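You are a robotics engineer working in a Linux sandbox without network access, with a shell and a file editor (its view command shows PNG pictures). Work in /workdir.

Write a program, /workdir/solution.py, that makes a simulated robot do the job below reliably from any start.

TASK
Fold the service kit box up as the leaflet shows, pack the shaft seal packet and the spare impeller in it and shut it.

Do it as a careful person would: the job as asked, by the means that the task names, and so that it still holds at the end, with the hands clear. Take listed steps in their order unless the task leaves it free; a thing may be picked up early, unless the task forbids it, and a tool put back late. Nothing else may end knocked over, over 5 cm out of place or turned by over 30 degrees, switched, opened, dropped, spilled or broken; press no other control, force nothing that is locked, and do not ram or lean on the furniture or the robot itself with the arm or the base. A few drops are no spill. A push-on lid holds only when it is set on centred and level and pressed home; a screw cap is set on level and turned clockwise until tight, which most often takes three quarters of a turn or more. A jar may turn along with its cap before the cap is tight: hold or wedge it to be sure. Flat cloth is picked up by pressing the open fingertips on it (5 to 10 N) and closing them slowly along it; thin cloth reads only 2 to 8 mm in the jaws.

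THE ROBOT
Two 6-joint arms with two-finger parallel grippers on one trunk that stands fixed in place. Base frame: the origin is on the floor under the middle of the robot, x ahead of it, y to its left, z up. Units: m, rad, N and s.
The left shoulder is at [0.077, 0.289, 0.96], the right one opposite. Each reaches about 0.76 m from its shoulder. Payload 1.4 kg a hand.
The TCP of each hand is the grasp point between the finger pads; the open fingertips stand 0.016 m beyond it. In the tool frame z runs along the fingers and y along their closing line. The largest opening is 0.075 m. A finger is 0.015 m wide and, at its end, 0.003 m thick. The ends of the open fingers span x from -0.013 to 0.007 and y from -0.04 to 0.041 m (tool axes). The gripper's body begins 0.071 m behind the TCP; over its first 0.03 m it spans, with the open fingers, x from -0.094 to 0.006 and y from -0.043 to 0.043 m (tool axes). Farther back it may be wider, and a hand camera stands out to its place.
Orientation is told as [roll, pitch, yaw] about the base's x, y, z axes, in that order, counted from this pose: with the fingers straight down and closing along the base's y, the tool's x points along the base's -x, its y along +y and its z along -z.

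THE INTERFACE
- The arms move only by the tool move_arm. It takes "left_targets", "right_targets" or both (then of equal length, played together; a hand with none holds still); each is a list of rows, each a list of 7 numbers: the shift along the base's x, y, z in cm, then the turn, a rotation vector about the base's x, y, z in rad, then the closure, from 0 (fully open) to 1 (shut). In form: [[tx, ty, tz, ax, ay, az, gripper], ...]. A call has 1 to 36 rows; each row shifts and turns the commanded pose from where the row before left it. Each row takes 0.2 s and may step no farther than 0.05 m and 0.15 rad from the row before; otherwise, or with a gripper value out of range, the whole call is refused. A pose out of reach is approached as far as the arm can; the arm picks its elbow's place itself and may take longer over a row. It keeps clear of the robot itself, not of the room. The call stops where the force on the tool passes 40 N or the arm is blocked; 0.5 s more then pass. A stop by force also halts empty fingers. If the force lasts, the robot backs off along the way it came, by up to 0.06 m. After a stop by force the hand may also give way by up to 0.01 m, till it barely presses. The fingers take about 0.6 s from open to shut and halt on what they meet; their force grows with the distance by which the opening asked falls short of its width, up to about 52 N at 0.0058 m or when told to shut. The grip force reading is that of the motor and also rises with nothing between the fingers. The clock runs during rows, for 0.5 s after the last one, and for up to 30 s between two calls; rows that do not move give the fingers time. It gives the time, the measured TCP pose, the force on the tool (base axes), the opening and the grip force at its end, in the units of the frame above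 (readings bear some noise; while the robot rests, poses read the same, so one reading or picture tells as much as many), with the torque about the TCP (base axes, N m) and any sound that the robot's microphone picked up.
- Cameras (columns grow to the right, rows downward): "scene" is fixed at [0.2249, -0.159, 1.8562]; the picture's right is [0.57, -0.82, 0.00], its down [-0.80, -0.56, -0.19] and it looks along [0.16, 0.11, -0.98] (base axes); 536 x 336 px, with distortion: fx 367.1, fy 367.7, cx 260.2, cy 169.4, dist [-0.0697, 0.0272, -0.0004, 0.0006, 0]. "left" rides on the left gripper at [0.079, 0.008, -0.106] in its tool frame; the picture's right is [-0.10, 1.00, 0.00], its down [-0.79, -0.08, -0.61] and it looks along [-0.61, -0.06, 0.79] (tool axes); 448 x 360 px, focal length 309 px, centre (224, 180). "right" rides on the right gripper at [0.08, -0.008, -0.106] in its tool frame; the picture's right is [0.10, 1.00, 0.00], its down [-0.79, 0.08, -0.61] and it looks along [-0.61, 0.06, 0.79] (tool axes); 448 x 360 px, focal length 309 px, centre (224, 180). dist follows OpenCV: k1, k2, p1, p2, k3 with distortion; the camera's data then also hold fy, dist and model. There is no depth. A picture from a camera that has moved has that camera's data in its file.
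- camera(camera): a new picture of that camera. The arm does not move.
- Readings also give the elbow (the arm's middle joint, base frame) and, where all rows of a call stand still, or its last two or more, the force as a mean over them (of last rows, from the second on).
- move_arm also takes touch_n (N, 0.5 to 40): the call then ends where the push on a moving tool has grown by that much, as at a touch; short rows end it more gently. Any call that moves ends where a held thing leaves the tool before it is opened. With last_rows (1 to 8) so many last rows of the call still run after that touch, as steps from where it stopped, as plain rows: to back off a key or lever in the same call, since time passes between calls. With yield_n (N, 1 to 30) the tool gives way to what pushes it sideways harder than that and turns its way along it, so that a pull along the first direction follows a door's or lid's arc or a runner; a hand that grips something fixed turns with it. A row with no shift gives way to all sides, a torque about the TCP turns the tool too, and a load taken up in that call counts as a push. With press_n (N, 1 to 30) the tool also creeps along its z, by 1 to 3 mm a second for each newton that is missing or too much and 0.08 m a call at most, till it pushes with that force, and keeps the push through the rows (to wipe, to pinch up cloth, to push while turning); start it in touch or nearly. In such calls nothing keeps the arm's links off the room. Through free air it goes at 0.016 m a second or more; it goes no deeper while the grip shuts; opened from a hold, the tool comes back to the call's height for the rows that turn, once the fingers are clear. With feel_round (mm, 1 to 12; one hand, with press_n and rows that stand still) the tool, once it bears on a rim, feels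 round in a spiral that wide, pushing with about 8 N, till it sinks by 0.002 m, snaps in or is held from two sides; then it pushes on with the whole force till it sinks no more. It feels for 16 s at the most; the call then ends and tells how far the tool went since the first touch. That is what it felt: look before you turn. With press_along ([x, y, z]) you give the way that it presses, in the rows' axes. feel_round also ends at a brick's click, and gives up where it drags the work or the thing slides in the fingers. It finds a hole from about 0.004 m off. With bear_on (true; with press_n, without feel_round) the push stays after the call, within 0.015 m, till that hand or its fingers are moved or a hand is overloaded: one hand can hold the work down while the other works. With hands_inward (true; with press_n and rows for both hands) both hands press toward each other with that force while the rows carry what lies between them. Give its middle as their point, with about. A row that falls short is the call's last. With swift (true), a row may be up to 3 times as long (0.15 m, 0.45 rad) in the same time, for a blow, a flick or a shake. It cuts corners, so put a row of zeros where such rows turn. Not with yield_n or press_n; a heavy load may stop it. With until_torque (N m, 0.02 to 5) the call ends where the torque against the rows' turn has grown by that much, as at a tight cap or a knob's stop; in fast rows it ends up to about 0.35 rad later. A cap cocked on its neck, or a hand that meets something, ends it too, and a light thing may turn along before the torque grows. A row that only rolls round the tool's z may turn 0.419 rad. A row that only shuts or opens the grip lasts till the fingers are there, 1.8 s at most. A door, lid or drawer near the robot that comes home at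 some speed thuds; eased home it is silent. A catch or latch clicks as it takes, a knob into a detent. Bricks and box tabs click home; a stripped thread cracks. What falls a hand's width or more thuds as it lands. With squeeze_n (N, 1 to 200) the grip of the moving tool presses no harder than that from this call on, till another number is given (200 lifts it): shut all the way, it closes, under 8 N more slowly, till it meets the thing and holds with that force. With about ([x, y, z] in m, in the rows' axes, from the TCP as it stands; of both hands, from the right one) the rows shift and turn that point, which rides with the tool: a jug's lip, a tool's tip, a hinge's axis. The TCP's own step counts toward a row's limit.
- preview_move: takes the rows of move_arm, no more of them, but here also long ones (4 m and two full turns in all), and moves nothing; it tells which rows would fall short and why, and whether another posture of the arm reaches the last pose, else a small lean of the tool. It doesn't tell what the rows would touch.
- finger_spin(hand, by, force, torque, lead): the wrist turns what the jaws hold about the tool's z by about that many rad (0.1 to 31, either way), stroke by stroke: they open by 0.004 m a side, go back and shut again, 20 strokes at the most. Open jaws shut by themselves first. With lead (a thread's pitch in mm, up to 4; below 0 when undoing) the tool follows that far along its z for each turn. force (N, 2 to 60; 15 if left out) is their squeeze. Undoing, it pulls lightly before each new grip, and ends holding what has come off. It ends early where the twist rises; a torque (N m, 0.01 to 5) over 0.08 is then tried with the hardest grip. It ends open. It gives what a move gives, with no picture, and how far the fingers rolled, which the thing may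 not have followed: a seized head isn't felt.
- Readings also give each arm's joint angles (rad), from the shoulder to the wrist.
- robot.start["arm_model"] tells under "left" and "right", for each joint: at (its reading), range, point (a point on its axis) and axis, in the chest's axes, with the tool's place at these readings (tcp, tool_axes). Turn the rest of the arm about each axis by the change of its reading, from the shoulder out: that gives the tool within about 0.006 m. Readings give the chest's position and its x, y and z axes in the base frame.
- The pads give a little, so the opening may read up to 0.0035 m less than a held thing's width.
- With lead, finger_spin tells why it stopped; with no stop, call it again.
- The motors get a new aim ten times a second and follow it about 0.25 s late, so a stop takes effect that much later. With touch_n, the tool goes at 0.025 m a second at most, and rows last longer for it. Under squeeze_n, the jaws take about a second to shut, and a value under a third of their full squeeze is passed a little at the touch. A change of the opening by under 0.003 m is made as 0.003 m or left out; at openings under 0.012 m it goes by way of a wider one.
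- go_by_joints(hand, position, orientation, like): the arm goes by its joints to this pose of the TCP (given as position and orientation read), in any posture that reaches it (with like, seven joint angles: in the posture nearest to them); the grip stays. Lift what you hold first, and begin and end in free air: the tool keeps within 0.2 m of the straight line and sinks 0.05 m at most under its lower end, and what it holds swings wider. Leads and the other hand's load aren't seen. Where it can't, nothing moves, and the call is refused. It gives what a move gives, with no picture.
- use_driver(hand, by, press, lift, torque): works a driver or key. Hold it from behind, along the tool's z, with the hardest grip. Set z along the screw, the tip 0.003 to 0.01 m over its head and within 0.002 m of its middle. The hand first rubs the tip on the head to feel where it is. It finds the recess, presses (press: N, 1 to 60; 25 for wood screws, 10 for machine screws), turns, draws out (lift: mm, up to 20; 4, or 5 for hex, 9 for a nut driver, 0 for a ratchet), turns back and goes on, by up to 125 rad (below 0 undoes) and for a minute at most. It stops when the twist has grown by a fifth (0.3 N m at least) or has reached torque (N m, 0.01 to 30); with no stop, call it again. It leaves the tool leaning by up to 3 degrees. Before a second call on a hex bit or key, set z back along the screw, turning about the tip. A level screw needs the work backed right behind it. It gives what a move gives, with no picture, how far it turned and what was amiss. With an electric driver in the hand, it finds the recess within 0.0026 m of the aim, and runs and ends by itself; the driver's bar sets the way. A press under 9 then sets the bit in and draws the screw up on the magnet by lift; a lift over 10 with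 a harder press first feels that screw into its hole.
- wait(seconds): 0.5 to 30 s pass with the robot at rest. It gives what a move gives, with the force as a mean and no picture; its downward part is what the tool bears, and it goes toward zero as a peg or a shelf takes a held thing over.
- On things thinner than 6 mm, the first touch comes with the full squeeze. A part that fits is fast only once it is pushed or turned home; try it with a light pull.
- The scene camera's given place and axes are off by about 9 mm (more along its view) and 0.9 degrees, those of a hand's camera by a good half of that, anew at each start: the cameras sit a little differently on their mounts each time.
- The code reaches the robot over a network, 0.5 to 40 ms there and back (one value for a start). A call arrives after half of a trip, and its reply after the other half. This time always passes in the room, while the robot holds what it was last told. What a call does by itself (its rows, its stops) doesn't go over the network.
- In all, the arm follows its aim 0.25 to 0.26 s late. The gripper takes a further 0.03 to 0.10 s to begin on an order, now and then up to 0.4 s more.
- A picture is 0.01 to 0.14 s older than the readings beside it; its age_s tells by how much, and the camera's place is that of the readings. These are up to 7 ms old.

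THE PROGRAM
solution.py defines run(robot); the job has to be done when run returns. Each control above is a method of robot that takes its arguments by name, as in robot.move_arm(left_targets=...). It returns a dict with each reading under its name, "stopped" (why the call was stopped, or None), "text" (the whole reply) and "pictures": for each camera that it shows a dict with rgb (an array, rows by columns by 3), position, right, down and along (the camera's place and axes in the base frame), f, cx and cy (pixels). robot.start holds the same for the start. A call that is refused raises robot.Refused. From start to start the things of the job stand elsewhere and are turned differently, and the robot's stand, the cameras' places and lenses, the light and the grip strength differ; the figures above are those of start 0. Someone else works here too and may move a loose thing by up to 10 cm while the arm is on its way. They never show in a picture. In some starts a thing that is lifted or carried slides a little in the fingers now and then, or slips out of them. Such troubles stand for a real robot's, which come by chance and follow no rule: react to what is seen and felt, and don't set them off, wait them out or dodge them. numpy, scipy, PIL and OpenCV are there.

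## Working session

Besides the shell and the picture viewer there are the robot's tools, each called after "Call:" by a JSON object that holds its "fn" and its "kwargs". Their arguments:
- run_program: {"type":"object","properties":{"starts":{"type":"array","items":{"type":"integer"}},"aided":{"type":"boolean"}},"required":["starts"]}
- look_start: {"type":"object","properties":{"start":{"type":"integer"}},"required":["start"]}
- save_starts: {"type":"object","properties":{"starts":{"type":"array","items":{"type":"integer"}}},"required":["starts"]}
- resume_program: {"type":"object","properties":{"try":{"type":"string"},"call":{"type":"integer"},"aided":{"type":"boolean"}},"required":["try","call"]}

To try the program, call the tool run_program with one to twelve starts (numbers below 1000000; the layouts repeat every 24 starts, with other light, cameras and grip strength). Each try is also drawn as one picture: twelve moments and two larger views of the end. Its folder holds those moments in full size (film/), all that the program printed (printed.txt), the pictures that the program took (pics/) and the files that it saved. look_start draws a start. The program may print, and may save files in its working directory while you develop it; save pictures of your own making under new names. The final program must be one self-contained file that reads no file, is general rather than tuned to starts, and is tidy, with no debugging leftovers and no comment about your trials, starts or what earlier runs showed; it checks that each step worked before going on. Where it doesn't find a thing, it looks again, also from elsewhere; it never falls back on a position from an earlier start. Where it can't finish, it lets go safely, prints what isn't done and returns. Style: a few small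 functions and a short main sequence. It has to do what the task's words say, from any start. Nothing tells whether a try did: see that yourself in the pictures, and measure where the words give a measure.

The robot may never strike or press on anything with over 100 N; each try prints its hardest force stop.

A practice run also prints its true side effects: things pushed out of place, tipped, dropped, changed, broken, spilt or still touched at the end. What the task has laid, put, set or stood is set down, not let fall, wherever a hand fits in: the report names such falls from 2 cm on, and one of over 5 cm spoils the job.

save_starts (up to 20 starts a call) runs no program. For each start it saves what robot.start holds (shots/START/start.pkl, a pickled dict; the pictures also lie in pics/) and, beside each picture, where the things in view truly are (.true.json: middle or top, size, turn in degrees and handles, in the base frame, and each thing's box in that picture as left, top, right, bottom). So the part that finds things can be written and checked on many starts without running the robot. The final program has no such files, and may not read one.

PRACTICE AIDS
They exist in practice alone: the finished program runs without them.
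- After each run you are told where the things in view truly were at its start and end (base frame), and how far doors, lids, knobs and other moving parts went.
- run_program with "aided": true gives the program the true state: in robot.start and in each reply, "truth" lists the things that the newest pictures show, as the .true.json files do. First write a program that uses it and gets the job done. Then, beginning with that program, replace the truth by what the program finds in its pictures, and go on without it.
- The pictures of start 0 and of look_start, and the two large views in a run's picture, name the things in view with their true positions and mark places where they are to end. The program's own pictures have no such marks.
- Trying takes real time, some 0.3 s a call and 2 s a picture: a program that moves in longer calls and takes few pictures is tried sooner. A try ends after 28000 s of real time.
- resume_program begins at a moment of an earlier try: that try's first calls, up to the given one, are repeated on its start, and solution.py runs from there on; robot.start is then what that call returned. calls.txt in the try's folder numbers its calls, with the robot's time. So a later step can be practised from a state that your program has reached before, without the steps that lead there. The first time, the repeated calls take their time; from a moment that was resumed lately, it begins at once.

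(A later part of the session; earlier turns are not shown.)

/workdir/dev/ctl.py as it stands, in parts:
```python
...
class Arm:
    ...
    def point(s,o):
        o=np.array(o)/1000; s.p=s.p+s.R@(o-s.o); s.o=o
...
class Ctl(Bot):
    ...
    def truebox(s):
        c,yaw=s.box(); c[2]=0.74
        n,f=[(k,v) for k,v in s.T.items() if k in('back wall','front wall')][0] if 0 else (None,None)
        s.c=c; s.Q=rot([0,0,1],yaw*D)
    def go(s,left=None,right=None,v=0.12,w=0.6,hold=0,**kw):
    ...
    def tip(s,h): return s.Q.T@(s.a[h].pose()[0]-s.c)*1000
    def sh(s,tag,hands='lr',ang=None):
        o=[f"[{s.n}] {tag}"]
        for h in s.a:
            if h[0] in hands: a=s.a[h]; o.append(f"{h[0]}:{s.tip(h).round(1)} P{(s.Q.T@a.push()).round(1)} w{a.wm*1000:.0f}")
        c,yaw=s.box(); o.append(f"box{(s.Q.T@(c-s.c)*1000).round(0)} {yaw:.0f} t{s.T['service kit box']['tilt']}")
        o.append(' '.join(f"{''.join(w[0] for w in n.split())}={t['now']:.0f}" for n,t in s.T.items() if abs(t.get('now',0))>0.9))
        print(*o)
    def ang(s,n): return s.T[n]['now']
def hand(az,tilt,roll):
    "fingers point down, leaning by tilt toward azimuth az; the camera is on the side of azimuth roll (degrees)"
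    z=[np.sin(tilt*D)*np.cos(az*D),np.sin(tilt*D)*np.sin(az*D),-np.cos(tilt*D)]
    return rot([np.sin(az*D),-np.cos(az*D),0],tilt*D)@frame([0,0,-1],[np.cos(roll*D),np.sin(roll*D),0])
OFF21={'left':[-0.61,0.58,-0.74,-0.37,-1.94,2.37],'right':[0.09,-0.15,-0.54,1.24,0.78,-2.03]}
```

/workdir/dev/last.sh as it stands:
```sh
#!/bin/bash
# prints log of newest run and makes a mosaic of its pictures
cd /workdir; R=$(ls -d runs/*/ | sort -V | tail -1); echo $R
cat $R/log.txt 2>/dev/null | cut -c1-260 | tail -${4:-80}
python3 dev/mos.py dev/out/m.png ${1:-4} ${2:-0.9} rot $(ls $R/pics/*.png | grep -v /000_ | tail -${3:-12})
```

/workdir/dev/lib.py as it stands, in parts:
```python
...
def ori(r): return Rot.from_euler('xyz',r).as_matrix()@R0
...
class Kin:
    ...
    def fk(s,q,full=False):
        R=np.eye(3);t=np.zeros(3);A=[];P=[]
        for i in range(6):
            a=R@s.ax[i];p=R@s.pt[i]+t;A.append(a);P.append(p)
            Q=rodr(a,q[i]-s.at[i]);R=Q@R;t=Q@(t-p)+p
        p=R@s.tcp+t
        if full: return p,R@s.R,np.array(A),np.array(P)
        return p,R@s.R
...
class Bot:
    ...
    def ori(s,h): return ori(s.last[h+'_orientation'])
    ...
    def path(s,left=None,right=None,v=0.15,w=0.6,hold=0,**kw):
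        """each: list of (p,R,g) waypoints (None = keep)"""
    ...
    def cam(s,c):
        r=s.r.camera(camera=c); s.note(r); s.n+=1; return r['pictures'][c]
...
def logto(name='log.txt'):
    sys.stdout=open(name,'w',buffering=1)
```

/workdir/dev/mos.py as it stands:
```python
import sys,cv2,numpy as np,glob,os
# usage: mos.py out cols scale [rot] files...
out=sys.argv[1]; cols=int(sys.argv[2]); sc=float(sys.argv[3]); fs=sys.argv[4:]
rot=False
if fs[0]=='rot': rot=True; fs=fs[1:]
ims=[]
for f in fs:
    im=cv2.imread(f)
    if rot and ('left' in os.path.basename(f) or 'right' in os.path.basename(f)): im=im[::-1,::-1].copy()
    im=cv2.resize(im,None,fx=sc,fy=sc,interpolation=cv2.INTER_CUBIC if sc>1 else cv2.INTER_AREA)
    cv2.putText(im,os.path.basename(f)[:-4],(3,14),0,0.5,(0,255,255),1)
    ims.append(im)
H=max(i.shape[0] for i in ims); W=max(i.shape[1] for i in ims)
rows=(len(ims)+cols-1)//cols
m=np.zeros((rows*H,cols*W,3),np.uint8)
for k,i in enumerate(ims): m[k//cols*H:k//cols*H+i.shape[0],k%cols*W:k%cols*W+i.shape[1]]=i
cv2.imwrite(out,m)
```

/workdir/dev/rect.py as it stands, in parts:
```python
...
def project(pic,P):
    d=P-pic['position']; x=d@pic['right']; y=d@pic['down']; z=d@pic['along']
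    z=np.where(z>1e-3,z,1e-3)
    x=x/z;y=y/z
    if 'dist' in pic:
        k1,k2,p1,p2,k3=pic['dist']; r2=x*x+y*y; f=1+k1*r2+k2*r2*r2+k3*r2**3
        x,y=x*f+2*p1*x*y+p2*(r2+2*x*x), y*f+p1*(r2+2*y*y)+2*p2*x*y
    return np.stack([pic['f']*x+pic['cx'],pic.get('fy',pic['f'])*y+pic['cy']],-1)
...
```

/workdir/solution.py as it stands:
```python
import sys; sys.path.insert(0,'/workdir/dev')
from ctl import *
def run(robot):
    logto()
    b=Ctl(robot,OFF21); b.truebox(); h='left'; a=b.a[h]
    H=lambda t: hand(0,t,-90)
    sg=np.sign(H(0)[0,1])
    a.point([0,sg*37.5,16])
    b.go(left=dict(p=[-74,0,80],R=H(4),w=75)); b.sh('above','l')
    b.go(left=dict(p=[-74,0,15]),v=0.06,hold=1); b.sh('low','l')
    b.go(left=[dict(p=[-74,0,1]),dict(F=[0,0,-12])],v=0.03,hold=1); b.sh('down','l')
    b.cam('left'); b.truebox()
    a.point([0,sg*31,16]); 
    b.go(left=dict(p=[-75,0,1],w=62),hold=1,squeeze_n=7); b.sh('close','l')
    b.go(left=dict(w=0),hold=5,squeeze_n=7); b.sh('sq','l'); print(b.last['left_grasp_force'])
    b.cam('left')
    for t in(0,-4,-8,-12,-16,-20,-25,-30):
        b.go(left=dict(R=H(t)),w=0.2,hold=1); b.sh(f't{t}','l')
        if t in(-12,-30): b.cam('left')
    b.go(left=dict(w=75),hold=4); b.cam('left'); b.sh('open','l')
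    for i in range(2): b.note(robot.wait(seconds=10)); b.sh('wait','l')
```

View /workdir/dev/out/m.png

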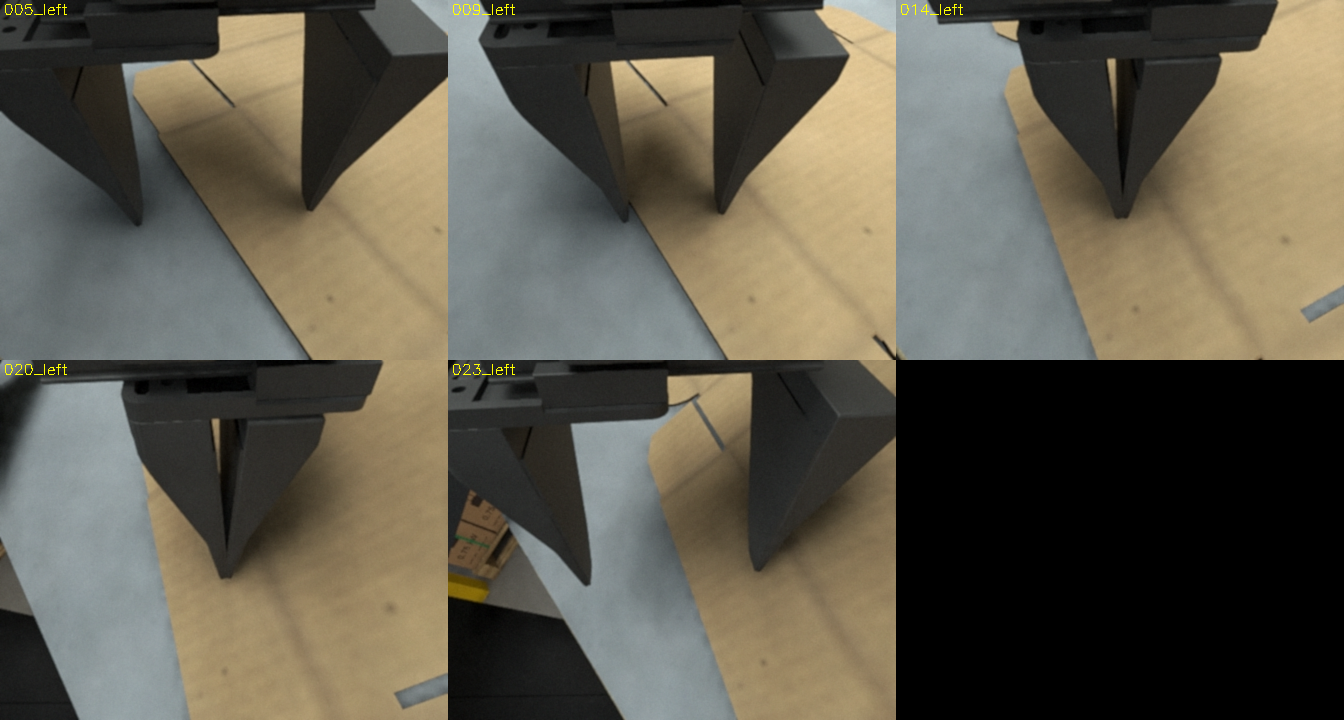

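```bash
cd /workdir; sed -i 's/hand(0,t,-90)/hand(0,t,90)/' solution.py
```

```text
(no output)
```

Call:
{"fn": "run_program", "kwargs": {"starts": [21], "aided": true}}

```text
start 21: the program ran to its end; ended at 51 s after 21 calls; force stops 0; side effects: kit box is still touched; picture: runs/016_start21/film.png
truly, at the start (base frame, m): service kit box middle [0.501, 0.055, 0.741], turned 19.0 degrees; shaft seal packet middle [0.767, -0.179, 0.749], turned -83.0 degrees; service kit box inside top [0.5, 0.056, 0.743], turned 19.0 degrees; spare impeller middle [0.632, -0.221, 0.748], turned -42.0 degrees; service kit box lid flap middle [0.407, 0.334, 0.741], turned to 0.0 degrees (shut 90.0, open 0.0); service kit box left front ear middle [0.426, -0.079, 0.741], turned to -0.0 degrees (shut 90.0, open 0.0); service kit box lid middle [0.436, 0.245, 0.741], turned to 0.0 degrees (shut 90.0, open 0.0); service kit box left side middle [0.393, 0.018, 0.741], turned to -0.0 degrees (shut 90.0, open 0.0); service kit box left lid wing middle [0.339, 0.216, 0.741], turned to 0.0 degrees (shut 90.0, open 0.0); service kit box right lid wing middle [0.532, 0.281, 0.741], turned to 0.0 degrees (shut 90.0, open 0.0); service kit box inner wall middle [0.552, -0.1, 0.741], turned to -0.0 degrees (shut 90.0, open 0.0); service kit box wall top middle [0.543, -0.072, 0.741], turned to -0.0 degrees (shut 90.0, open 0.0); service kit box front wall middle [0.534, -0.043, 0.741], turned to -0.0 degrees (shut 90.0, open 0.0); service kit box left back ear middle [0.361, 0.116, 0.741], turned to 0.0 degrees (shut 90.0, open 0.0); service kit box back wall middle [0.468, 0.152, 0.741], turned to -0.0 degrees (shut 90.0, open 0.0); service kit box right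 back ear middle [0.575, 0.188, 0.741], turned to 0.0 degrees (shut 90.0, open 0.0)
truly, at the end (base frame, m): service kit box middle [0.488, 0.047, 0.741], turned 18.0 degrees; shaft seal packet middle [0.767, -0.179, 0.749], turned -83.0 degrees; spare impeller middle [0.632, -0.221, 0.748], turned -42.0 degrees; service kit box left side middle [0.381, 0.012, 0.742], turned to 0.2 degrees (shut 90.0, open 0.0); service kit box left back ear middle [0.349, 0.11, 0.742], turned to 0.1 degrees (shut 90.0, open 0.0); service kit box left front ear middle [0.412, -0.085, 0.742], turned to 0.0 degrees (shut 90.0, open 0.0); service kit box back wall middle [0.457, 0.145, 0.742], turned to 0.1 degrees (shut 90.0, open 0.0); service kit box front wall middle [0.52, -0.051, 0.742], turned to 0.0 degrees (shut 90.0, open 0.0); service kit box wall top middle [0.529, -0.08, 0.742], turned to -0.0 degrees (shut 90.0, open 0.0); service kit box inner wall middle [0.538, -0.108, 0.742], turned to -0.0 degrees (shut 90.0, open 0.0); service kit box right side middle [0.596, 0.081, 0.742], turned to -0.0 degrees (shut 90.0, open 0.0); service kit box lid middle [0.427, 0.239, 0.742], turned to -0.1 degrees (shut 90.0, open 0.0); service kit box right back ear middle [0.565, 0.179, 0.742], turned to 0.0 degrees (shut 90.0, open 0.0); service kit box right front ear middle [0.627, -0.016, 0.742], turned to -0.0 degrees (shut 90.0, open 0.0); service kit box right lid wing middle [0.523, 0.273, 0.742], turned to -0.0 degrees (shut 90.0, open 0.0); service kit box lid flap middle [0.398, 0.327, 0.742], turned to -0.0 degrees (shut 90.0, open 0.0)
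truly, parts that move: service kit box lid flap turns from 90 (shut) to 0 (open) degrees: 0 at the start, 0 to 0 on the way, -0 at the end; service kit box left front ear turns from 90 (shut) to 0 (open) degrees: -0 at the start, -0 to -0 on the way, 0 at the end; service kit box lid turns from 90 (shut) to 0 (open) degrees: 0 at the start, -0.1 to 0 on the way, -0.1 at the end; service kit box left side turns from 90 (shut) to 0 (open) degrees: -0 at the start, -0 to 7.1 on the way, 0.2 at the end; service kit box left lid wing turns from 90 (shut) to 0 (open) degrees: 0 at the start, 0 to 0 on the way, 0 at the end; service kit box right lid wing turns from 90 (shut) to 0 (open) degrees: 0 at the start, 0 to 0 on the way, -0 at the end; service kit box inner wall turns from 90 (shut) to 0 (open) degrees: -0 at the start, -0 to -0 on the way, -0 at the end; service kit box wall top turns from 90 (shut) to 0 (open) degrees: -0 at the start, -0 to -0 on the way, -0 at the end
```

```bash
cd /workdir; dev/last.sh 3 1
```

```text
runs/016_start21/
[1] above l:[-74.9   0.5  79.3] P[ 0.3 -0.  -0.6] w75 box[0. 0. 1.] 19 t0 
[2] low l:[-74.7   0.1  14. ] P[ 0.3  0.  -0.8] w75 box[0. 0. 1.] 19 t0 
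[3] down l:[-77.9  -2.    3.6] P[  0.6  -0.5 -10.9] w75 box[0. 0. 1.] 19 t0 
[5] close l:[-83.7  -0.2   1.8] P[  1.3  -0.4 -10.9] w64 box[-2. -0.  1.] 19 t0 
[6] sq l:[-83.4   0.3   1.1] P[  1.4  -0.3 -11.8] w55 box[-5. -0.  1.] 18 t0 
5.8
[8] t0 l:[-82.6   0.1   1.3] P[  1.4   0.3 -14.5] w55 box[-5. -0.  1.] 18 t0 ls=3
[9] t-4 l:[-82.7  -0.2   1.4] P[  1.4   0.4 -14.8] w55 box[-5. -0.  1.] 18 t0 ls=7
[10] t-8 l:[-79.7  -0.4   0.6] P[  0.7   0.1 -13.1] w41 box[-6. -1.  1.] 18 t0 
[11] t-12 l:[-70.6  -3.1  -3.4] P[ -0.5  -0.  -11.1] w0 box[-15.  -3.   1.] 18 t0 
[13] t-16 l:[-70.3  -3.8  -4.6] P[ -0.6   0.3 -10. ] w0 box[-15.  -3.   1.] 18 t0 
[14] t-20 l:[-70.8  -3.6  -6.8] P[ -0.4   0.2 -11.9] w0 box[-15.  -3.   1.] 18 t0 
   IK miss left 0.0273 [ 0.6193  1.48    0.284   1.5423  1.279  -0.7115]
   IK miss left 0.0458 [ 0.6112  1.4265  0.3912  1.5423  1.2585 -0.7238]
[15] t-25 l:[-72.   -1.2 -10.7] P[  0.   -0.4 -10. ] w0 box[-15.  -3.   1.] 18 t0 
   IK miss left 0.0518 [ 0.6033  1.3653  0.5189  1.5363  1.2384 -0.7366]
   IK miss left 0.0614 [ 0.5956  1.3687  0.5189  1.4988  1.2185 -0.7519]
   IK miss left 0.0649 [ 0.5879  1.3719  0.5189  1.4752  1.199  -0.7659]
[16] t-30 l:[-71.7  -5.8  -9.4] P[ -0.1   0.4 -10.7] w0 box[-15.  -3.   1.] 18 t0 
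   IK miss left 0.0649 [ 0.5879  1.3719  0.5189  1.4752  1.199  -0.7659]
[19] open l:[-101.6   -2.4    6.5] P[  3.1   0.6 -15.1] w74 box[-15.  -3.   1.] 18 t0 
[19] wait l:[-101.6   -2.3    7. ] P[  3.1   0.6 -15.1] w74 box[-15.  -3.   1.] 18 t0 
[19] wait l:[-101.5   -2.5    6.9] P[  3.1   0.7 -15. ] w74 box[-15.  -3.   1.] 18 t0 
```

View /workdir/dev/out/m.png

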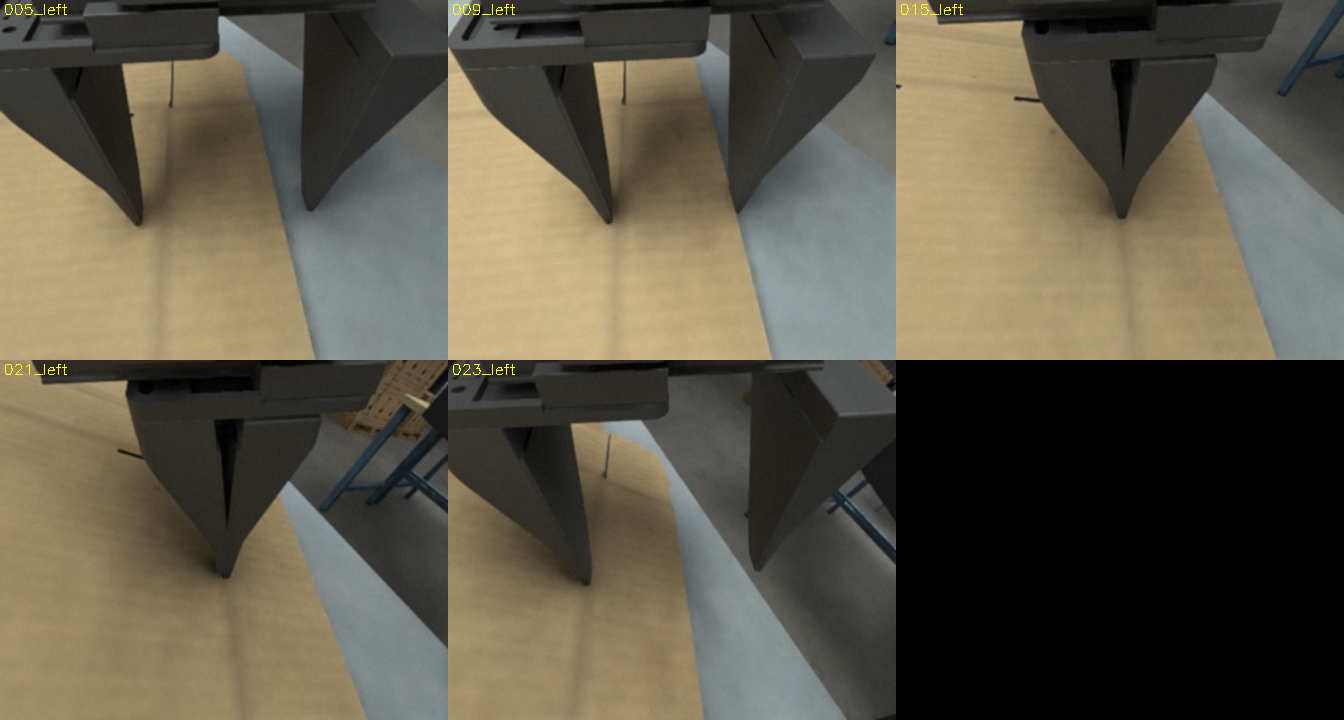

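```bash
cd /workdir; cat > solution.py <<'EOF'
import sys; sys.path.insert(0,'/workdir/dev')
from ctl import *
def run(robot):
    logto()
    b=Ctl(robot,OFF21); b.truebox(); h='left'; a=b.a[h]
    H=lambda t: hand(0,t,90)
    sg=np.sign(H(0)[0,1])
    for sq,fz,t1 in((10,18,-12),(14,22,-12),(18,24,-12),(14,22,-20)):
        a.point([0,sg*37.5,16]); 
        b.go(left=dict(p=[-70,0,60],R=H(4),w=75,F=[0,0,0])); b.cam('left'); b.truebox()
        b.go(left=dict(p=[-70,0,15]),v=0.06,hold=1)
        b.go(left=[dict(p=[-70,0,1]),dict(F=[0,0,-fz])],v=0.03,hold=1); b.sh('down','l')
        a.point([0,sg*29,16]); p=b.tip(h); 
        b.go(left=dict(w=0),hold=5,squeeze_n=sq); b.sh('sq','l'); print(b.last['left_grasp_force'])
        b.cam('left')
        for t in np.linspace(4,t1,5)[1:]:
            b.go(left=dict(R=H(t)),w=0.3); b.sh(f't{t}','l')
        b.cam('left')
        b.go(left=dict(w=75),hold=4); b.sh('open','l')
        b.go(left=dict(F=[0,0,0])); b.go(left=dict(p=[-70,0,60])); b.sh('up','l')
        if b.ang('left side')>4: break
EOF
```

```text
(no output)
```

Call:
{"fn": "run_program", "kwargs": {"starts": [21], "aided": true}}

```text
start 21: the program ran to its end; ended at 73 s after 56 calls; force stops 0; side effects: none; picture: runs/017_start21/film.png
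truly, at the start (base frame, m): service kit box middle [0.501, 0.055, 0.741], turned 19.0 degrees; shaft seal packet middle [0.767, -0.179, 0.749], turned -83.0 degrees; service kit box inside top [0.5, 0.056, 0.743], turned 19.0 degrees; spare impeller middle [0.632, -0.221, 0.748], turned -42.0 degrees; service kit box lid flap middle [0.407, 0.334, 0.741], turned to 0.0 degrees (shut 90.0, open 0.0); service kit box left front ear middle [0.426, -0.079, 0.741], turned to -0.0 degrees (shut 90.0, open 0.0); service kit box lid middle [0.436, 0.245, 0.741], turned to 0.0 degrees (shut 90.0, open 0.0); service kit box left side middle [0.393, 0.018, 0.741], turned to -0.0 degrees (shut 90.0, open 0.0); service kit box left lid wing middle [0.339, 0.216, 0.741], turned to 0.0 degrees (shut 90.0, open 0.0); service kit box right lid wing middle [0.532, 0.281, 0.741], turned to 0.0 degrees (shut 90.0, open 0.0); service kit box inner wall middle [0.552, -0.1, 0.741], turned to -0.0 degrees (shut 90.0, open 0.0); service kit box wall top middle [0.543, -0.072, 0.741], turned to -0.0 degrees (shut 90.0, open 0.0); service kit box front wall middle [0.534, -0.043, 0.741], turned to -0.0 degrees (shut 90.0, open 0.0); service kit box left back ear middle [0.361, 0.116, 0.741], turned to 0.0 degrees (shut 90.0, open 0.0); service kit box back wall middle [0.468, 0.152, 0.741], turned to -0.0 degrees (shut 90.0, open 0.0); service kit box right back ear middle [0.575, 0.188, 0.741], turned to 0.0 degrees (shut 90.0, open 0.0)
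truly, at the end (base frame, m): service kit box middle [0.477, 0.045, 0.741], turned 18.0 degrees; shaft seal packet middle [0.767, -0.179, 0.749], turned -83.0 degrees; spare impeller middle [0.632, -0.221, 0.748], turned -42.0 degrees; service kit box left side middle [0.37, 0.011, 0.745], turned to 7.1 degrees (shut 90.0, open 0.0); service kit box left front ear middle [0.402, -0.087, 0.745], turned to 0.1 degrees (shut 90.0, open 0.0); service kit box left back ear middle [0.339, 0.108, 0.745], turned to 0.3 degrees (shut 90.0, open 0.0); service kit box front wall middle [0.509, -0.053, 0.742], turned to 0.1 degrees (shut 90.0, open 0.0); service kit box back wall middle [0.446, 0.144, 0.742], turned to 0.1 degrees (shut 90.0, open 0.0); service kit box wall top middle [0.519, -0.081, 0.742], turned to -0.0 degrees (shut 90.0, open 0.0); service kit box inner wall middle [0.528, -0.109, 0.742], turned to -0.0 degrees (shut 90.0, open 0.0); service kit box right side middle [0.585, 0.08, 0.742], turned to 0.0 degrees (shut 90.0, open 0.0); service kit box lid middle [0.415, 0.237, 0.742], turned to -0.1 degrees (shut 90.0, open 0.0); service kit box right front ear middle [0.617, -0.017, 0.742], turned to 0.1 degrees (shut 90.0, open 0.0); service kit box right back ear middle [0.553, 0.178, 0.742], turned to 0.0 degrees (shut 90.0, open 0.0); service kit box right lid wing middle [0.512, 0.272, 0.742], turned to -0.0 degrees (shut 90.0, open 0.0); service kit box lid flap middle [0.387, 0.326, 0.742], turned to 0.0 degrees (shut 90.0, open 0.0)
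truly, parts that move: service kit box lid flap turns from 90 (shut) to 0 (open) degrees: 0 at the start, 0 to 0 on the way, 0 at the end; service kit box left front ear turns from 90 (shut) to 0 (open) degrees: -0 at the start, -0 to 0.1 on the way, 0.1 at the end; service kit box lid turns from 90 (shut) to 0 (open) degrees: 0 at the start, -0.1 to 0 on the way, -0.1 at the end; service kit box left side turns from 90 (shut) to 0 (open) degrees: -0 at the start, -0 to 25.8 on the way, 7.1 at the end; service kit box left lid wing turns from 90 (shut) to 0 (open) degrees: 0 at the start, 0 to 0 on the way, 0 at the end; service kit box right lid wing turns from 90 (shut) to 0 (open) degrees: 0 at the start, 0 to 0 on the way, -0 at the end; service kit box inner wall turns from 90 (shut) to 0 (open) degrees: -0 at the start, -0 to -0 on the way, -0 at the end; service kit box wall top turns from 90 (shut) to 0 (open) degrees: -0 at the start, -0 to -0 on the way, -0 at the end
```

```bash
cd /workdir; dev/last.sh 3 1
```

```text
runs/017_start21/
[4] down l:[-74.3   0.1   0.6] P[ -0.3  -1.  -13.3] w74 box[0. 0. 1.] 19 t0 
[5] sq l:[-87.   -0.1   0.9] P[  0.9  -0.4 -16.6] w60 box[-7. -1.  1.] 18 t0 
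6.4
[7] t0.0 l:[-84.2   0.6   0.9] P[  0.9   0.6 -20.2] w60 box[-7. -1.  1.] 18 t0 ls=2
[8] t-4.0 l:[-85.2   0.4   1.3] P[  1.1   0.6 -21.1] w57 box[-6. -1.  1.] 18 t0 ls=6
[9] t-8.0 l:[-85.4   1.1   0.6] P[  0.9   0.6 -20.8] w57 box[-6. -1.  1.] 18 t0 ls=10
[10] t-12.0 l:[-84.8   0.4   1.7] P[  0.8   0.5 -20.4] w57 box[-6. -1.  1.] 18 t0 ls=15
[12] open l:[-92.4   0.5   3.7] P[  1.6   0.6 -21.5] w74 box[-6. -1.  1.] 18 t0 
[14] up l:[-73.4  -0.7  57.5] P[0.5 0.  1.1] w75 box[-5. -0.  2.] 18 t0 
[18] down l:[-75.    2.2   0.3] P[ -0.4  -1.3 -17.3] w74 box[0. 0. 1.] 18 t0 
[19] sq l:[-87.4   1.9   0.1] P[  0.7  -0.6 -20.4] w62 box[-8. -1.  1.] 18 t0 
8.4
[21] t0.0 l:[-84.9   3.    0.9] P[  1.    0.3 -24.5] w62 box[-8. -1.  1.] 18 t0 ls=2
[22] t-4.0 l:[-84.7   3.2   0.6] P[  0.9   0.4 -25. ] w62 box[-8. -1.  1.] 18 t0 ls=6
[23] t-8.0 l:[-84.    3.    1.7] P[  0.6   0.3 -24.2] w62 box[-8. -1.  1.] 18 t0 ls=11
[24] t-12.0 l:[-84.    2.9   1.5] P[  0.5   0.4 -24.2] w61 box[-8. -1.  1.] 18 t0 ls=16
[26] open l:[-90.3   2.2   3.6] P[  1.2   0.7 -25.4] w74 box[-8. -1.  1.] 18 t0 
[28] up l:[-73.4  -0.2  60.2] P[ 0.6 -0.   0.3] w75 box[-7. -1.  1.] 18 t0 
[32] down l:[-75.2   3.4  -0.6] P[ -0.8  -1.4 -18.3] w74 box[0. 0. 1.] 18 t0 
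[33] sq l:[-88.3   3.   -0.4] P[  0.6  -0.5 -22.4] w61 box[-7.  0.  1.] 18 t0 
11.0
[35] t0.0 l:[-85.5   2.2   0.3] P[  1.1   0.6 -26.7] w60 box[-7.  0.  1.] 18 t0 ls=2
[36] t-4.0 l:[-85.4   2.2   0.8] P[  1.    0.6 -27.1] w60 box[-7.  0.  1.] 18 t0 ls=7
[37] t-8.0 l:[-85.    2.2   1.4] P[  0.7   0.5 -25.9] w60 box[-7.  0.  1.] 18 t0 ls=12
[38] t-12.0 l:[-84.4   1.9   1.8] P[  0.6   0.5 -26.8] w59 box[-7.  0.  1.] 18 t0 ls=16
[40] open l:[-91.5   2.5   3.4] P[  1.1   0.6 -26.8] w74 box[-7.  0.  1.] 18 t0 
[42] up l:[-73.5  -0.6  58.9] P[0.5 0.1 1.7] w75 box[-6. -0.  1.] 18 t0 
[46] down l:[-74.1   2.6   0.7] P[ -0.7  -1.3 -17. ] w74 box[0. 0. 1.] 18 t0 
[47] sq l:[-86.4   1.    0.2] P[  0.4  -0.7 -19.6] w64 box[-8. -1.  1.] 18 t0 
9.0
[49] t-2.0 l:[-83.3   2.4   0.4] P[  0.9   0.6 -25.2] w64 box[-8. -1.  1.] 18 t0 ls=4
[50] t-8.0 l:[-83.4   2.3   1.3] P[  0.7   0.6 -25. ] w64 box[-8. -1.  1.] 18 t0 ls=11
[51] t-14.0 l:[-83.    2.4   2.4] P[  0.5   0.7 -24.6] w63 box[-8. -1.  1.] 18 t0 ls=18
[52] t-20.0 l:[-84.5   2.3   1.9] P[  0.5   0.2 -22.7] w58 box[-8. -1.  1.] 18 t0 ls=26
[54] open l:[-91.3   2.    4.9] P[  1.    0.5 -24.3] w74 box[-8. -1.  1.] 18 t0 ls=7
   IK miss left 0.0092 [ 0.6561  1.2266  0.5584  1.5423  1.3208 -0.682 ]
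[56] up l:[-70.2  -4.5  48.1] P[ 1.  -0.6  2.9] w75 box[-8. -1.  1.] 18 t0 ls=7
```

```bash
cd /workdir; python3 dev/t3.py; python3 dev/rect.py
```

```text
left off+mount med px 1.68 90% 3.96 off [-0.61  0.58 -0.74 -0.37 -1.94  2.37] mount [-0.5  5.2 -1.7] [ 0.89 -0.02 -0.02]
left +sag med px 1.13 90% 3.62 off [-0.67 -2.18 -0.62 -1.33 -2.28  2.39] mount [-1.9  2.2  2.9] [-0.01 -0.   -0.02]
      [[0.0, 0.71, 1.01, 0.5, 0.62, -0.3], [0.0, 0.0, 0.0, 0.0, 0.0, 0.0], [0.0, 0.0, 0.0, 0.0, 0.0, 0.0]]
left +sag+signgrav med px 1.1 90% 3.32 off [-0.61 -1.92 -0.46 -1.19 -2.17  2.52] mount [-1.2  2.3  4. ] [ 0.03 -0.18 -0.02]
      [[-0.0, 0.78, 0.88, 0.39, 2.13, -0.01], [0.0, -0.33, -0.18, 0.21, -0.13, -0.52], [0.0, 0.0, 0.0, 0.0, 0.0, 0.0]]
left +sag+dir med px 1.09 90% 3.43 off [-0.57 -2.46  0.1  -1.36 -2.    2.34] mount [-2.2  2.5  3.4] [ 0.28  0.13 -0.02]
      [[0.0, 0.85, 0.59, 0.56, 1.56, -7.1], [-0.0, -0.0, 0.0, 0.0, 0.0, 0.0], [-0.08, -0.13, -0.04, 0.04, 0.05, -0.06]]
left all med px 0.97 90% 3.16 off [-0.56 -2.51  0.37 -1.12 -1.81  2.5 ] mount [-1.1  2.2  5.2] [ 0.44 -0.11 -0.02]
      [[-0.0, 1.03, 0.18, 0.51, 2.74, -0.01], [-0.0, -0.34, 0.15, 0.25, -0.09, -0.95], [-0.08, -0.16, -0.12, 0.02, -0.01, -0.09]]
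right off+mount med px 0.86 90% 3.02 off [ 0.09 -0.15 -0.54  1.24  0.78 -2.03] mount [3.4 1.5 7. ] [-0.51 -0.08 -0.01]
right +sag med px 0.69 90% 2.35 off [ 0.13 -1.21 -0.    1.88  0.8  -1.99] mount [ 4.9  0.9 11.8] [-0.61 -0.26  0.01]
      [[-0.0, 0.44, -0.85, 1.76, 2.17, 0.11], [0.0, 0.0, 0.0, 0.0, 0.0, 0.0], [0.0, 0.0, 0.0, 0.0, 0.0, 0.0]]
right +sag+signgrav med px 0.69 90% 1.69 off [ 0.19 -1.03 -0.09  1.2   0.92 -1.87] mount [4.  0.6 9.2] [-0.7  -0.13 -0.05]
      [[-0.0, 0.54, -0.54, 1.57, -1.86, 0.0], [-0.0, -0.28, -0.04, 0.21, 0.51, -0.04], [0.0, 0.0, 0.0, 0.0, 0.0, 0.0]]
right +sag+dir med px 0.42 90% 1.53 off [ 0.15 -0.35 -1.    1.2   0.78 -1.95] mount [4.2 1.1 7.4] [-0.59 -0.2  -0.09]
      [[0.0, 0.18, -0.04, 1.26, 1.75, 0.05], [0.0, -0.0, 0.0, 0.0, 0.0, -0.0], [-0.14, -0.06, -0.0, 0.01, 0.02, -0.03]]
right all med px 0.37 90% 1.41 off [ 0.14 -0.61 -0.52  0.93  0.79 -1.94] mount [4.  1.  7.8] [-0.62 -0.13 -0.09]
      [[0.0, 0.37, -0.13, 1.29, -0.45, 0.0], [0.0, -0.22, -0.2, 0.22, 0.31, 0.0], [-0.08, -0.07, -0.01, -0.0, 0.05, -0.05]]
```

View /workdir/dev/out/m.png

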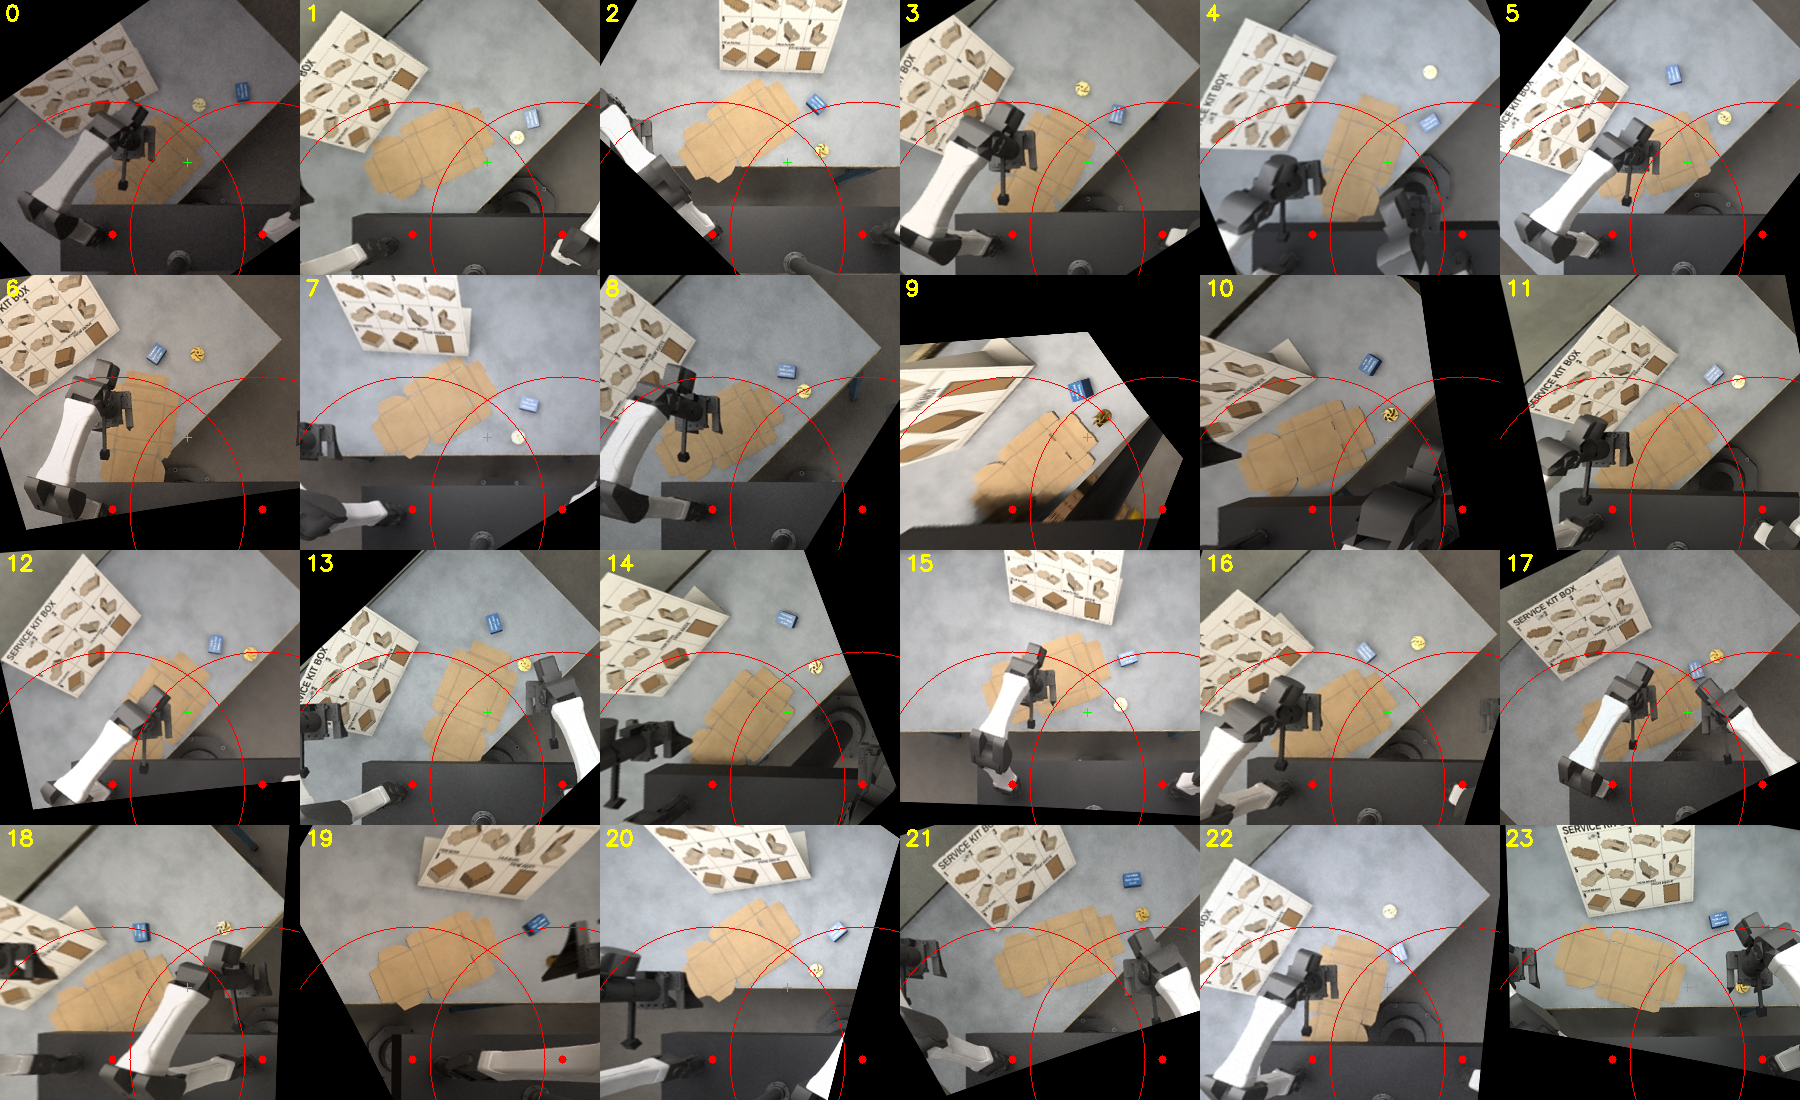

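```bash
cd /workdir; python3 - <<'EOF'
import pickle,numpy as np,cv2,sys
sys.path.insert(0,'dev')
from lib import *
from rect import project
rows=[]
for s in range(0,24,2):
    d=pickle.load(open(f'shots/{s}/start.pkl','rb')); r=[]
    for h in('left','right'):
        pic=d['pictures'][h]; R=ori(d[h+'_orientation']); p=np.array(d[h+'_position'])
        for sg in(1,-1):
            uv=project(pic,p+R@np.array([0.006,sg*0.039,0.016]))
            u,v=uv.round().astype(int)
            im=pic['rgb'][v-30:v+40,u-30:u+30]
            im=cv2.resize(im,None,fx=3,fy=3,interpolation=cv2.INTER_NEAREST).copy(); cv2.drawMarker(im,(90,90),(255,0,0),0,6); r.append(im)
    rows.append(np.hstack(r))
cv2.imwrite('dev/out/m.png',np.vstack([np.hstack(rows[i:i+2]) for i in range(0,12,2)])[...,::-1])
print(sorted({round(t['foot_top_z'][0],4) for s in range(24) for t in __import__('json').load(open(f'shots/{s}/pics/000_scene.true.json'))['things'] if 'foot_top_z' in t}))
print([pickle.load(open(f'shots/{s}/start.pkl','rb'))['chest position'] for s in range(6)])
EOF
```

```text
[0.74]
[[-0.0, 0.0001, 0.9598], [0.0002, 0.0, 0.9599], [0.0, 0.0001, 0.9601], [0.0001, 0.0, 0.96], [0.0001, -0.0001, 0.96], [-0.0001, -0.0, 0.96]]
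```

View /workdir/dev/out/m.png

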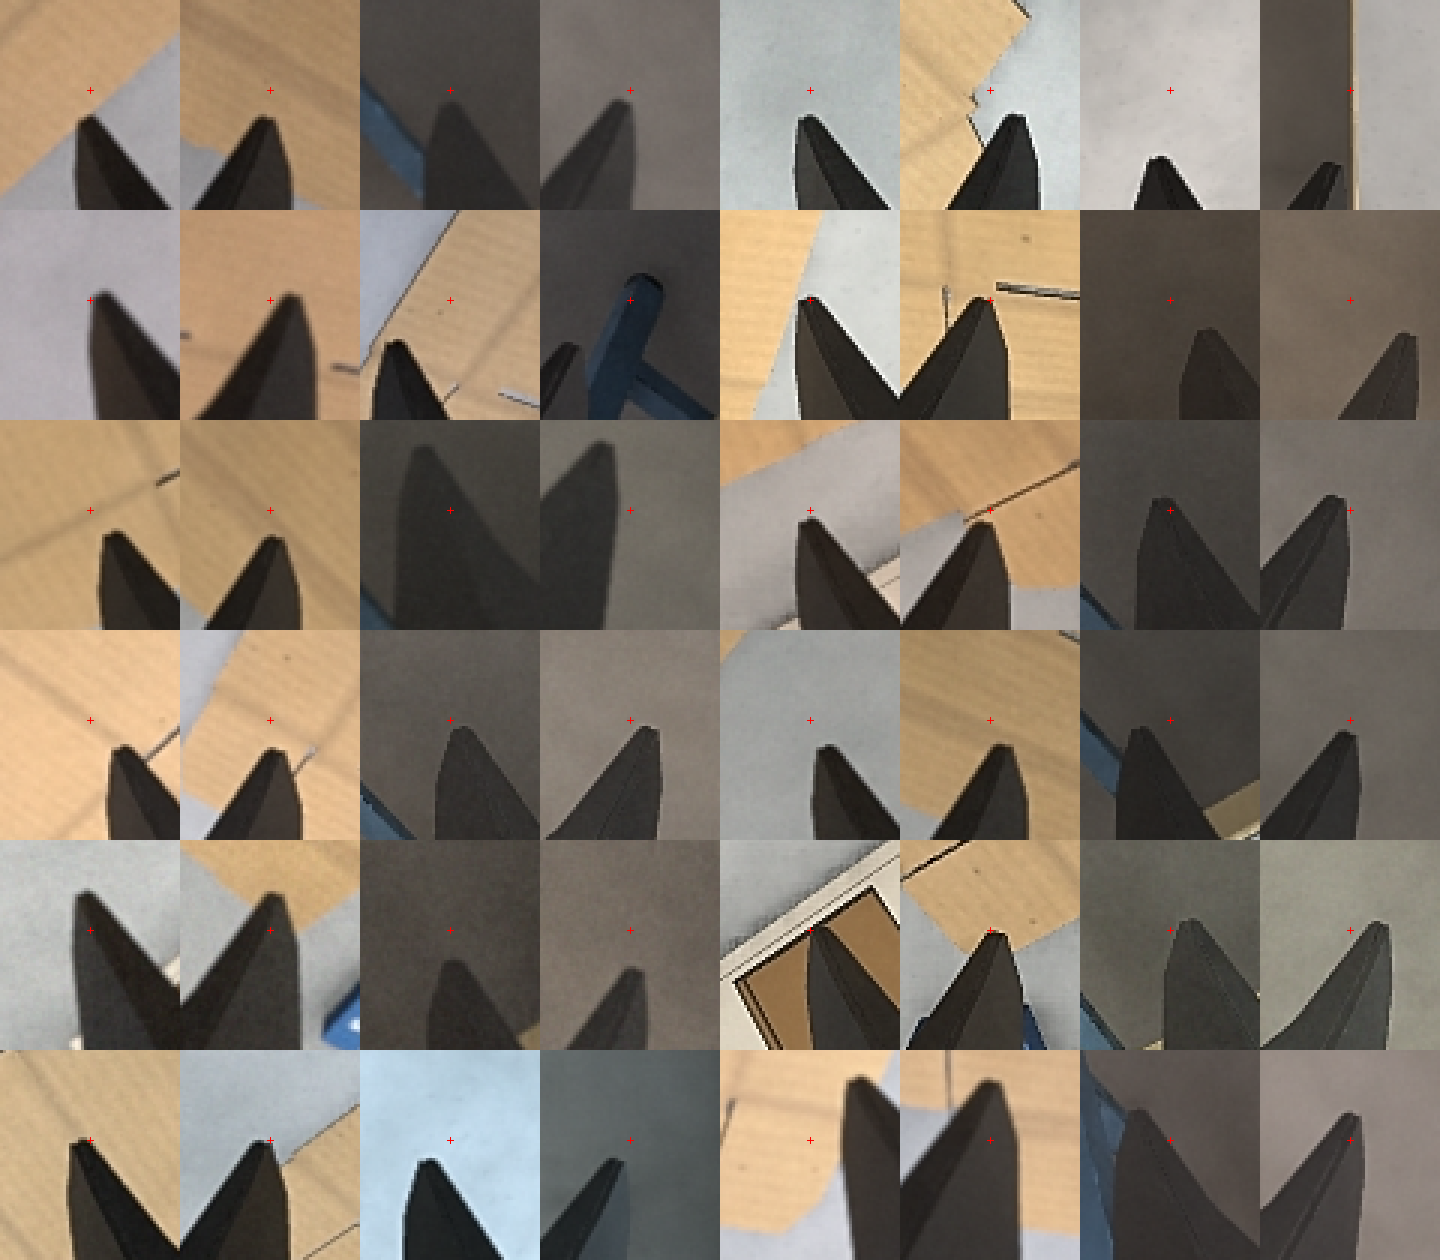

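```bash
cd /workdir; python3 - <<'EOF'
import pickle,numpy as np,sys
sys.path.insert(0,'dev')
from lib import *
for s in(21,3):
  d=pickle.load(open(f'shots/{s}/start.pkl','rb'))
  for h in('left','right'):
    K=Kin(d,h); p,R,A,P=K.fk(np.zeros(6),True)
    print(s,h); print(np.c_[P*1000,A,K.rng].round(3)); print(p*1000); print(R)
print(d['arm_model']['left'])
print({k:(v if k!='rgb' else 0) for k,v in d['pictures']['left'].items()})
EOF
```

```text
21 left
[[  59.9    300.     919.1      0.       0.      -1.      -2.583    3.019]
 [  79.87   300.02   960.       0.       1.       0.      -1.536    2.059]
 [  79.93   300.001 1223.999    0.       1.       0.       0.035    3.054]
 [  19.958  300.013 1468.946    0.       1.       0.      -1.536    1.536]
 [ -19.6    300.045 1542.873   -1.       0.       0.       0.035    3.107]
 [  19.888  264.764 1542.858    0.       1.       0.      -2.059    2.059]]
[  63.9617  133.676  1542.7864]
[[ 1.  0. -0.]
 [ 0. -0. -1.]
 [-0.  1. -0.]]
21 right
[[  59.9   -300.     919.1      0.       0.       1.      -2.583    3.019]
 [  79.896 -299.939  960.       0.       1.       0.      -1.536    2.059]
 [  79.891 -299.935 1224.028    0.       1.      -0.       0.035    3.054]
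 [  19.92  -299.954 1469.054    0.       1.      -0.      -1.536    1.536]
 [ -19.58  -299.963 1543.045    1.      -0.      -0.       0.035    3.107]
 [  19.965 -264.651 1543.118    0.       1.      -0.      -2.059    2.059]]
[  63.9879 -133.6855 1543.042 ]
[[ 1.     -0.0001  0.    ]
 [ 0.     -0.0001  1.    ]
 [-0.0001 -1.     -0.0001]]
3 left
[[  60.1    300.     919.1      0.       0.      -1.      -2.583    3.019]
 [  80.053  299.974  960.       0.       1.       0.      -1.536    2.059]
 [  80.158  299.946 1223.987    0.       1.      -0.       0.035    3.054]
 [  20.079  299.961 1468.978    0.       1.       0.      -1.536    1.536]
 [ -19.354  300.    1543.007   -1.       0.      -0.       0.035    3.107]
 [  20.12   264.725 1543.044    0.       1.      -0.      -2.059    2.059]]
[  64.1202  133.6525 1543.0538]
[[ 1.      0.0001 -0.    ]
 [-0.      0.0001 -1.    ]
 [-0.0001  1.      0.0001]]
3 right
[[  60.1   -300.     919.1      0.       0.       1.      -2.583    3.019]
 [  80.094 -299.954  960.       0.       1.       0.      -1.536    2.059]
 [  80.086 -299.952 1224.007    0.       1.      -0.       0.035    3.054]
 [  20.056 -299.927 1469.009    0.       1.      -0.      -1.536    1.536]
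 [ -19.466 -299.983 1542.978    1.      -0.       0.       0.035    3.107]
 [  20.097 -264.66  1543.034    0.       1.      -0.      -2.059    2.059]]
[  64.0826 -133.6181 1542.984 ]
[[ 1.      0.0001  0.0001]
 [-0.0002 -0.0001  1.    ]
 [ 0.0001 -1.     -0.    ]]
{'at': [0.48922, 0.18832, 0.0, 1.49016, 1.45735, 1.56155, 0.4866], 'range': [[-2.58309, 3.01942], [-1.53589, 2.05949], [0.0, 0.0], [0.03491, 3.05433], [-1.53589, 1.53589], [0.03491, 3.10669], [-2.05949, 2.05949]], 'point': [[0.06, 0.3, -0.0409], [0.0776, 0.2906, 0.0], [0.0776, 0.2906, 0.0], [0.1213, 0.2673, 0.2593], [0.342, 0.1498, 0.2927], [0.3772, 0.1311, 0.2189], [0.3424, 0.1493, 0.1834]], 'axis': [[0.0, 0.0, -1.0], [0.47, 0.8827, 0.0], [0.0, 0.0, 0.0], [0.47, 0.8827, 0.0], [0.47, 0.8827, 0.0], [0.8827, -0.47, 0.0058], [-0.0008, 0.0108, 0.9999]], 'slides': [False, False, False, False, False, False, False], 'tcp': [0.2985, 0.148, 0.0523], 'tool_axes': [[-1.0, 0.0026, -0.0008], [0.0026, 0.9999, -0.0108], [0.0008, -0.0108, -0.9999]]}
{'position': array([0.2186, 0.1569, 1.1179]), 'right': array([ 0.1003,  0.9949, -0.0121]), 'down': array([ 0.7856, -0.0717,  0.6146]), 'along': array([ 0.6105, -0.0712, -0.7888]), 'f': 309.1, 'cx': 224.0, 'cy': 180.0, 'age_s': 0.028, 'rgb': 0}
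```

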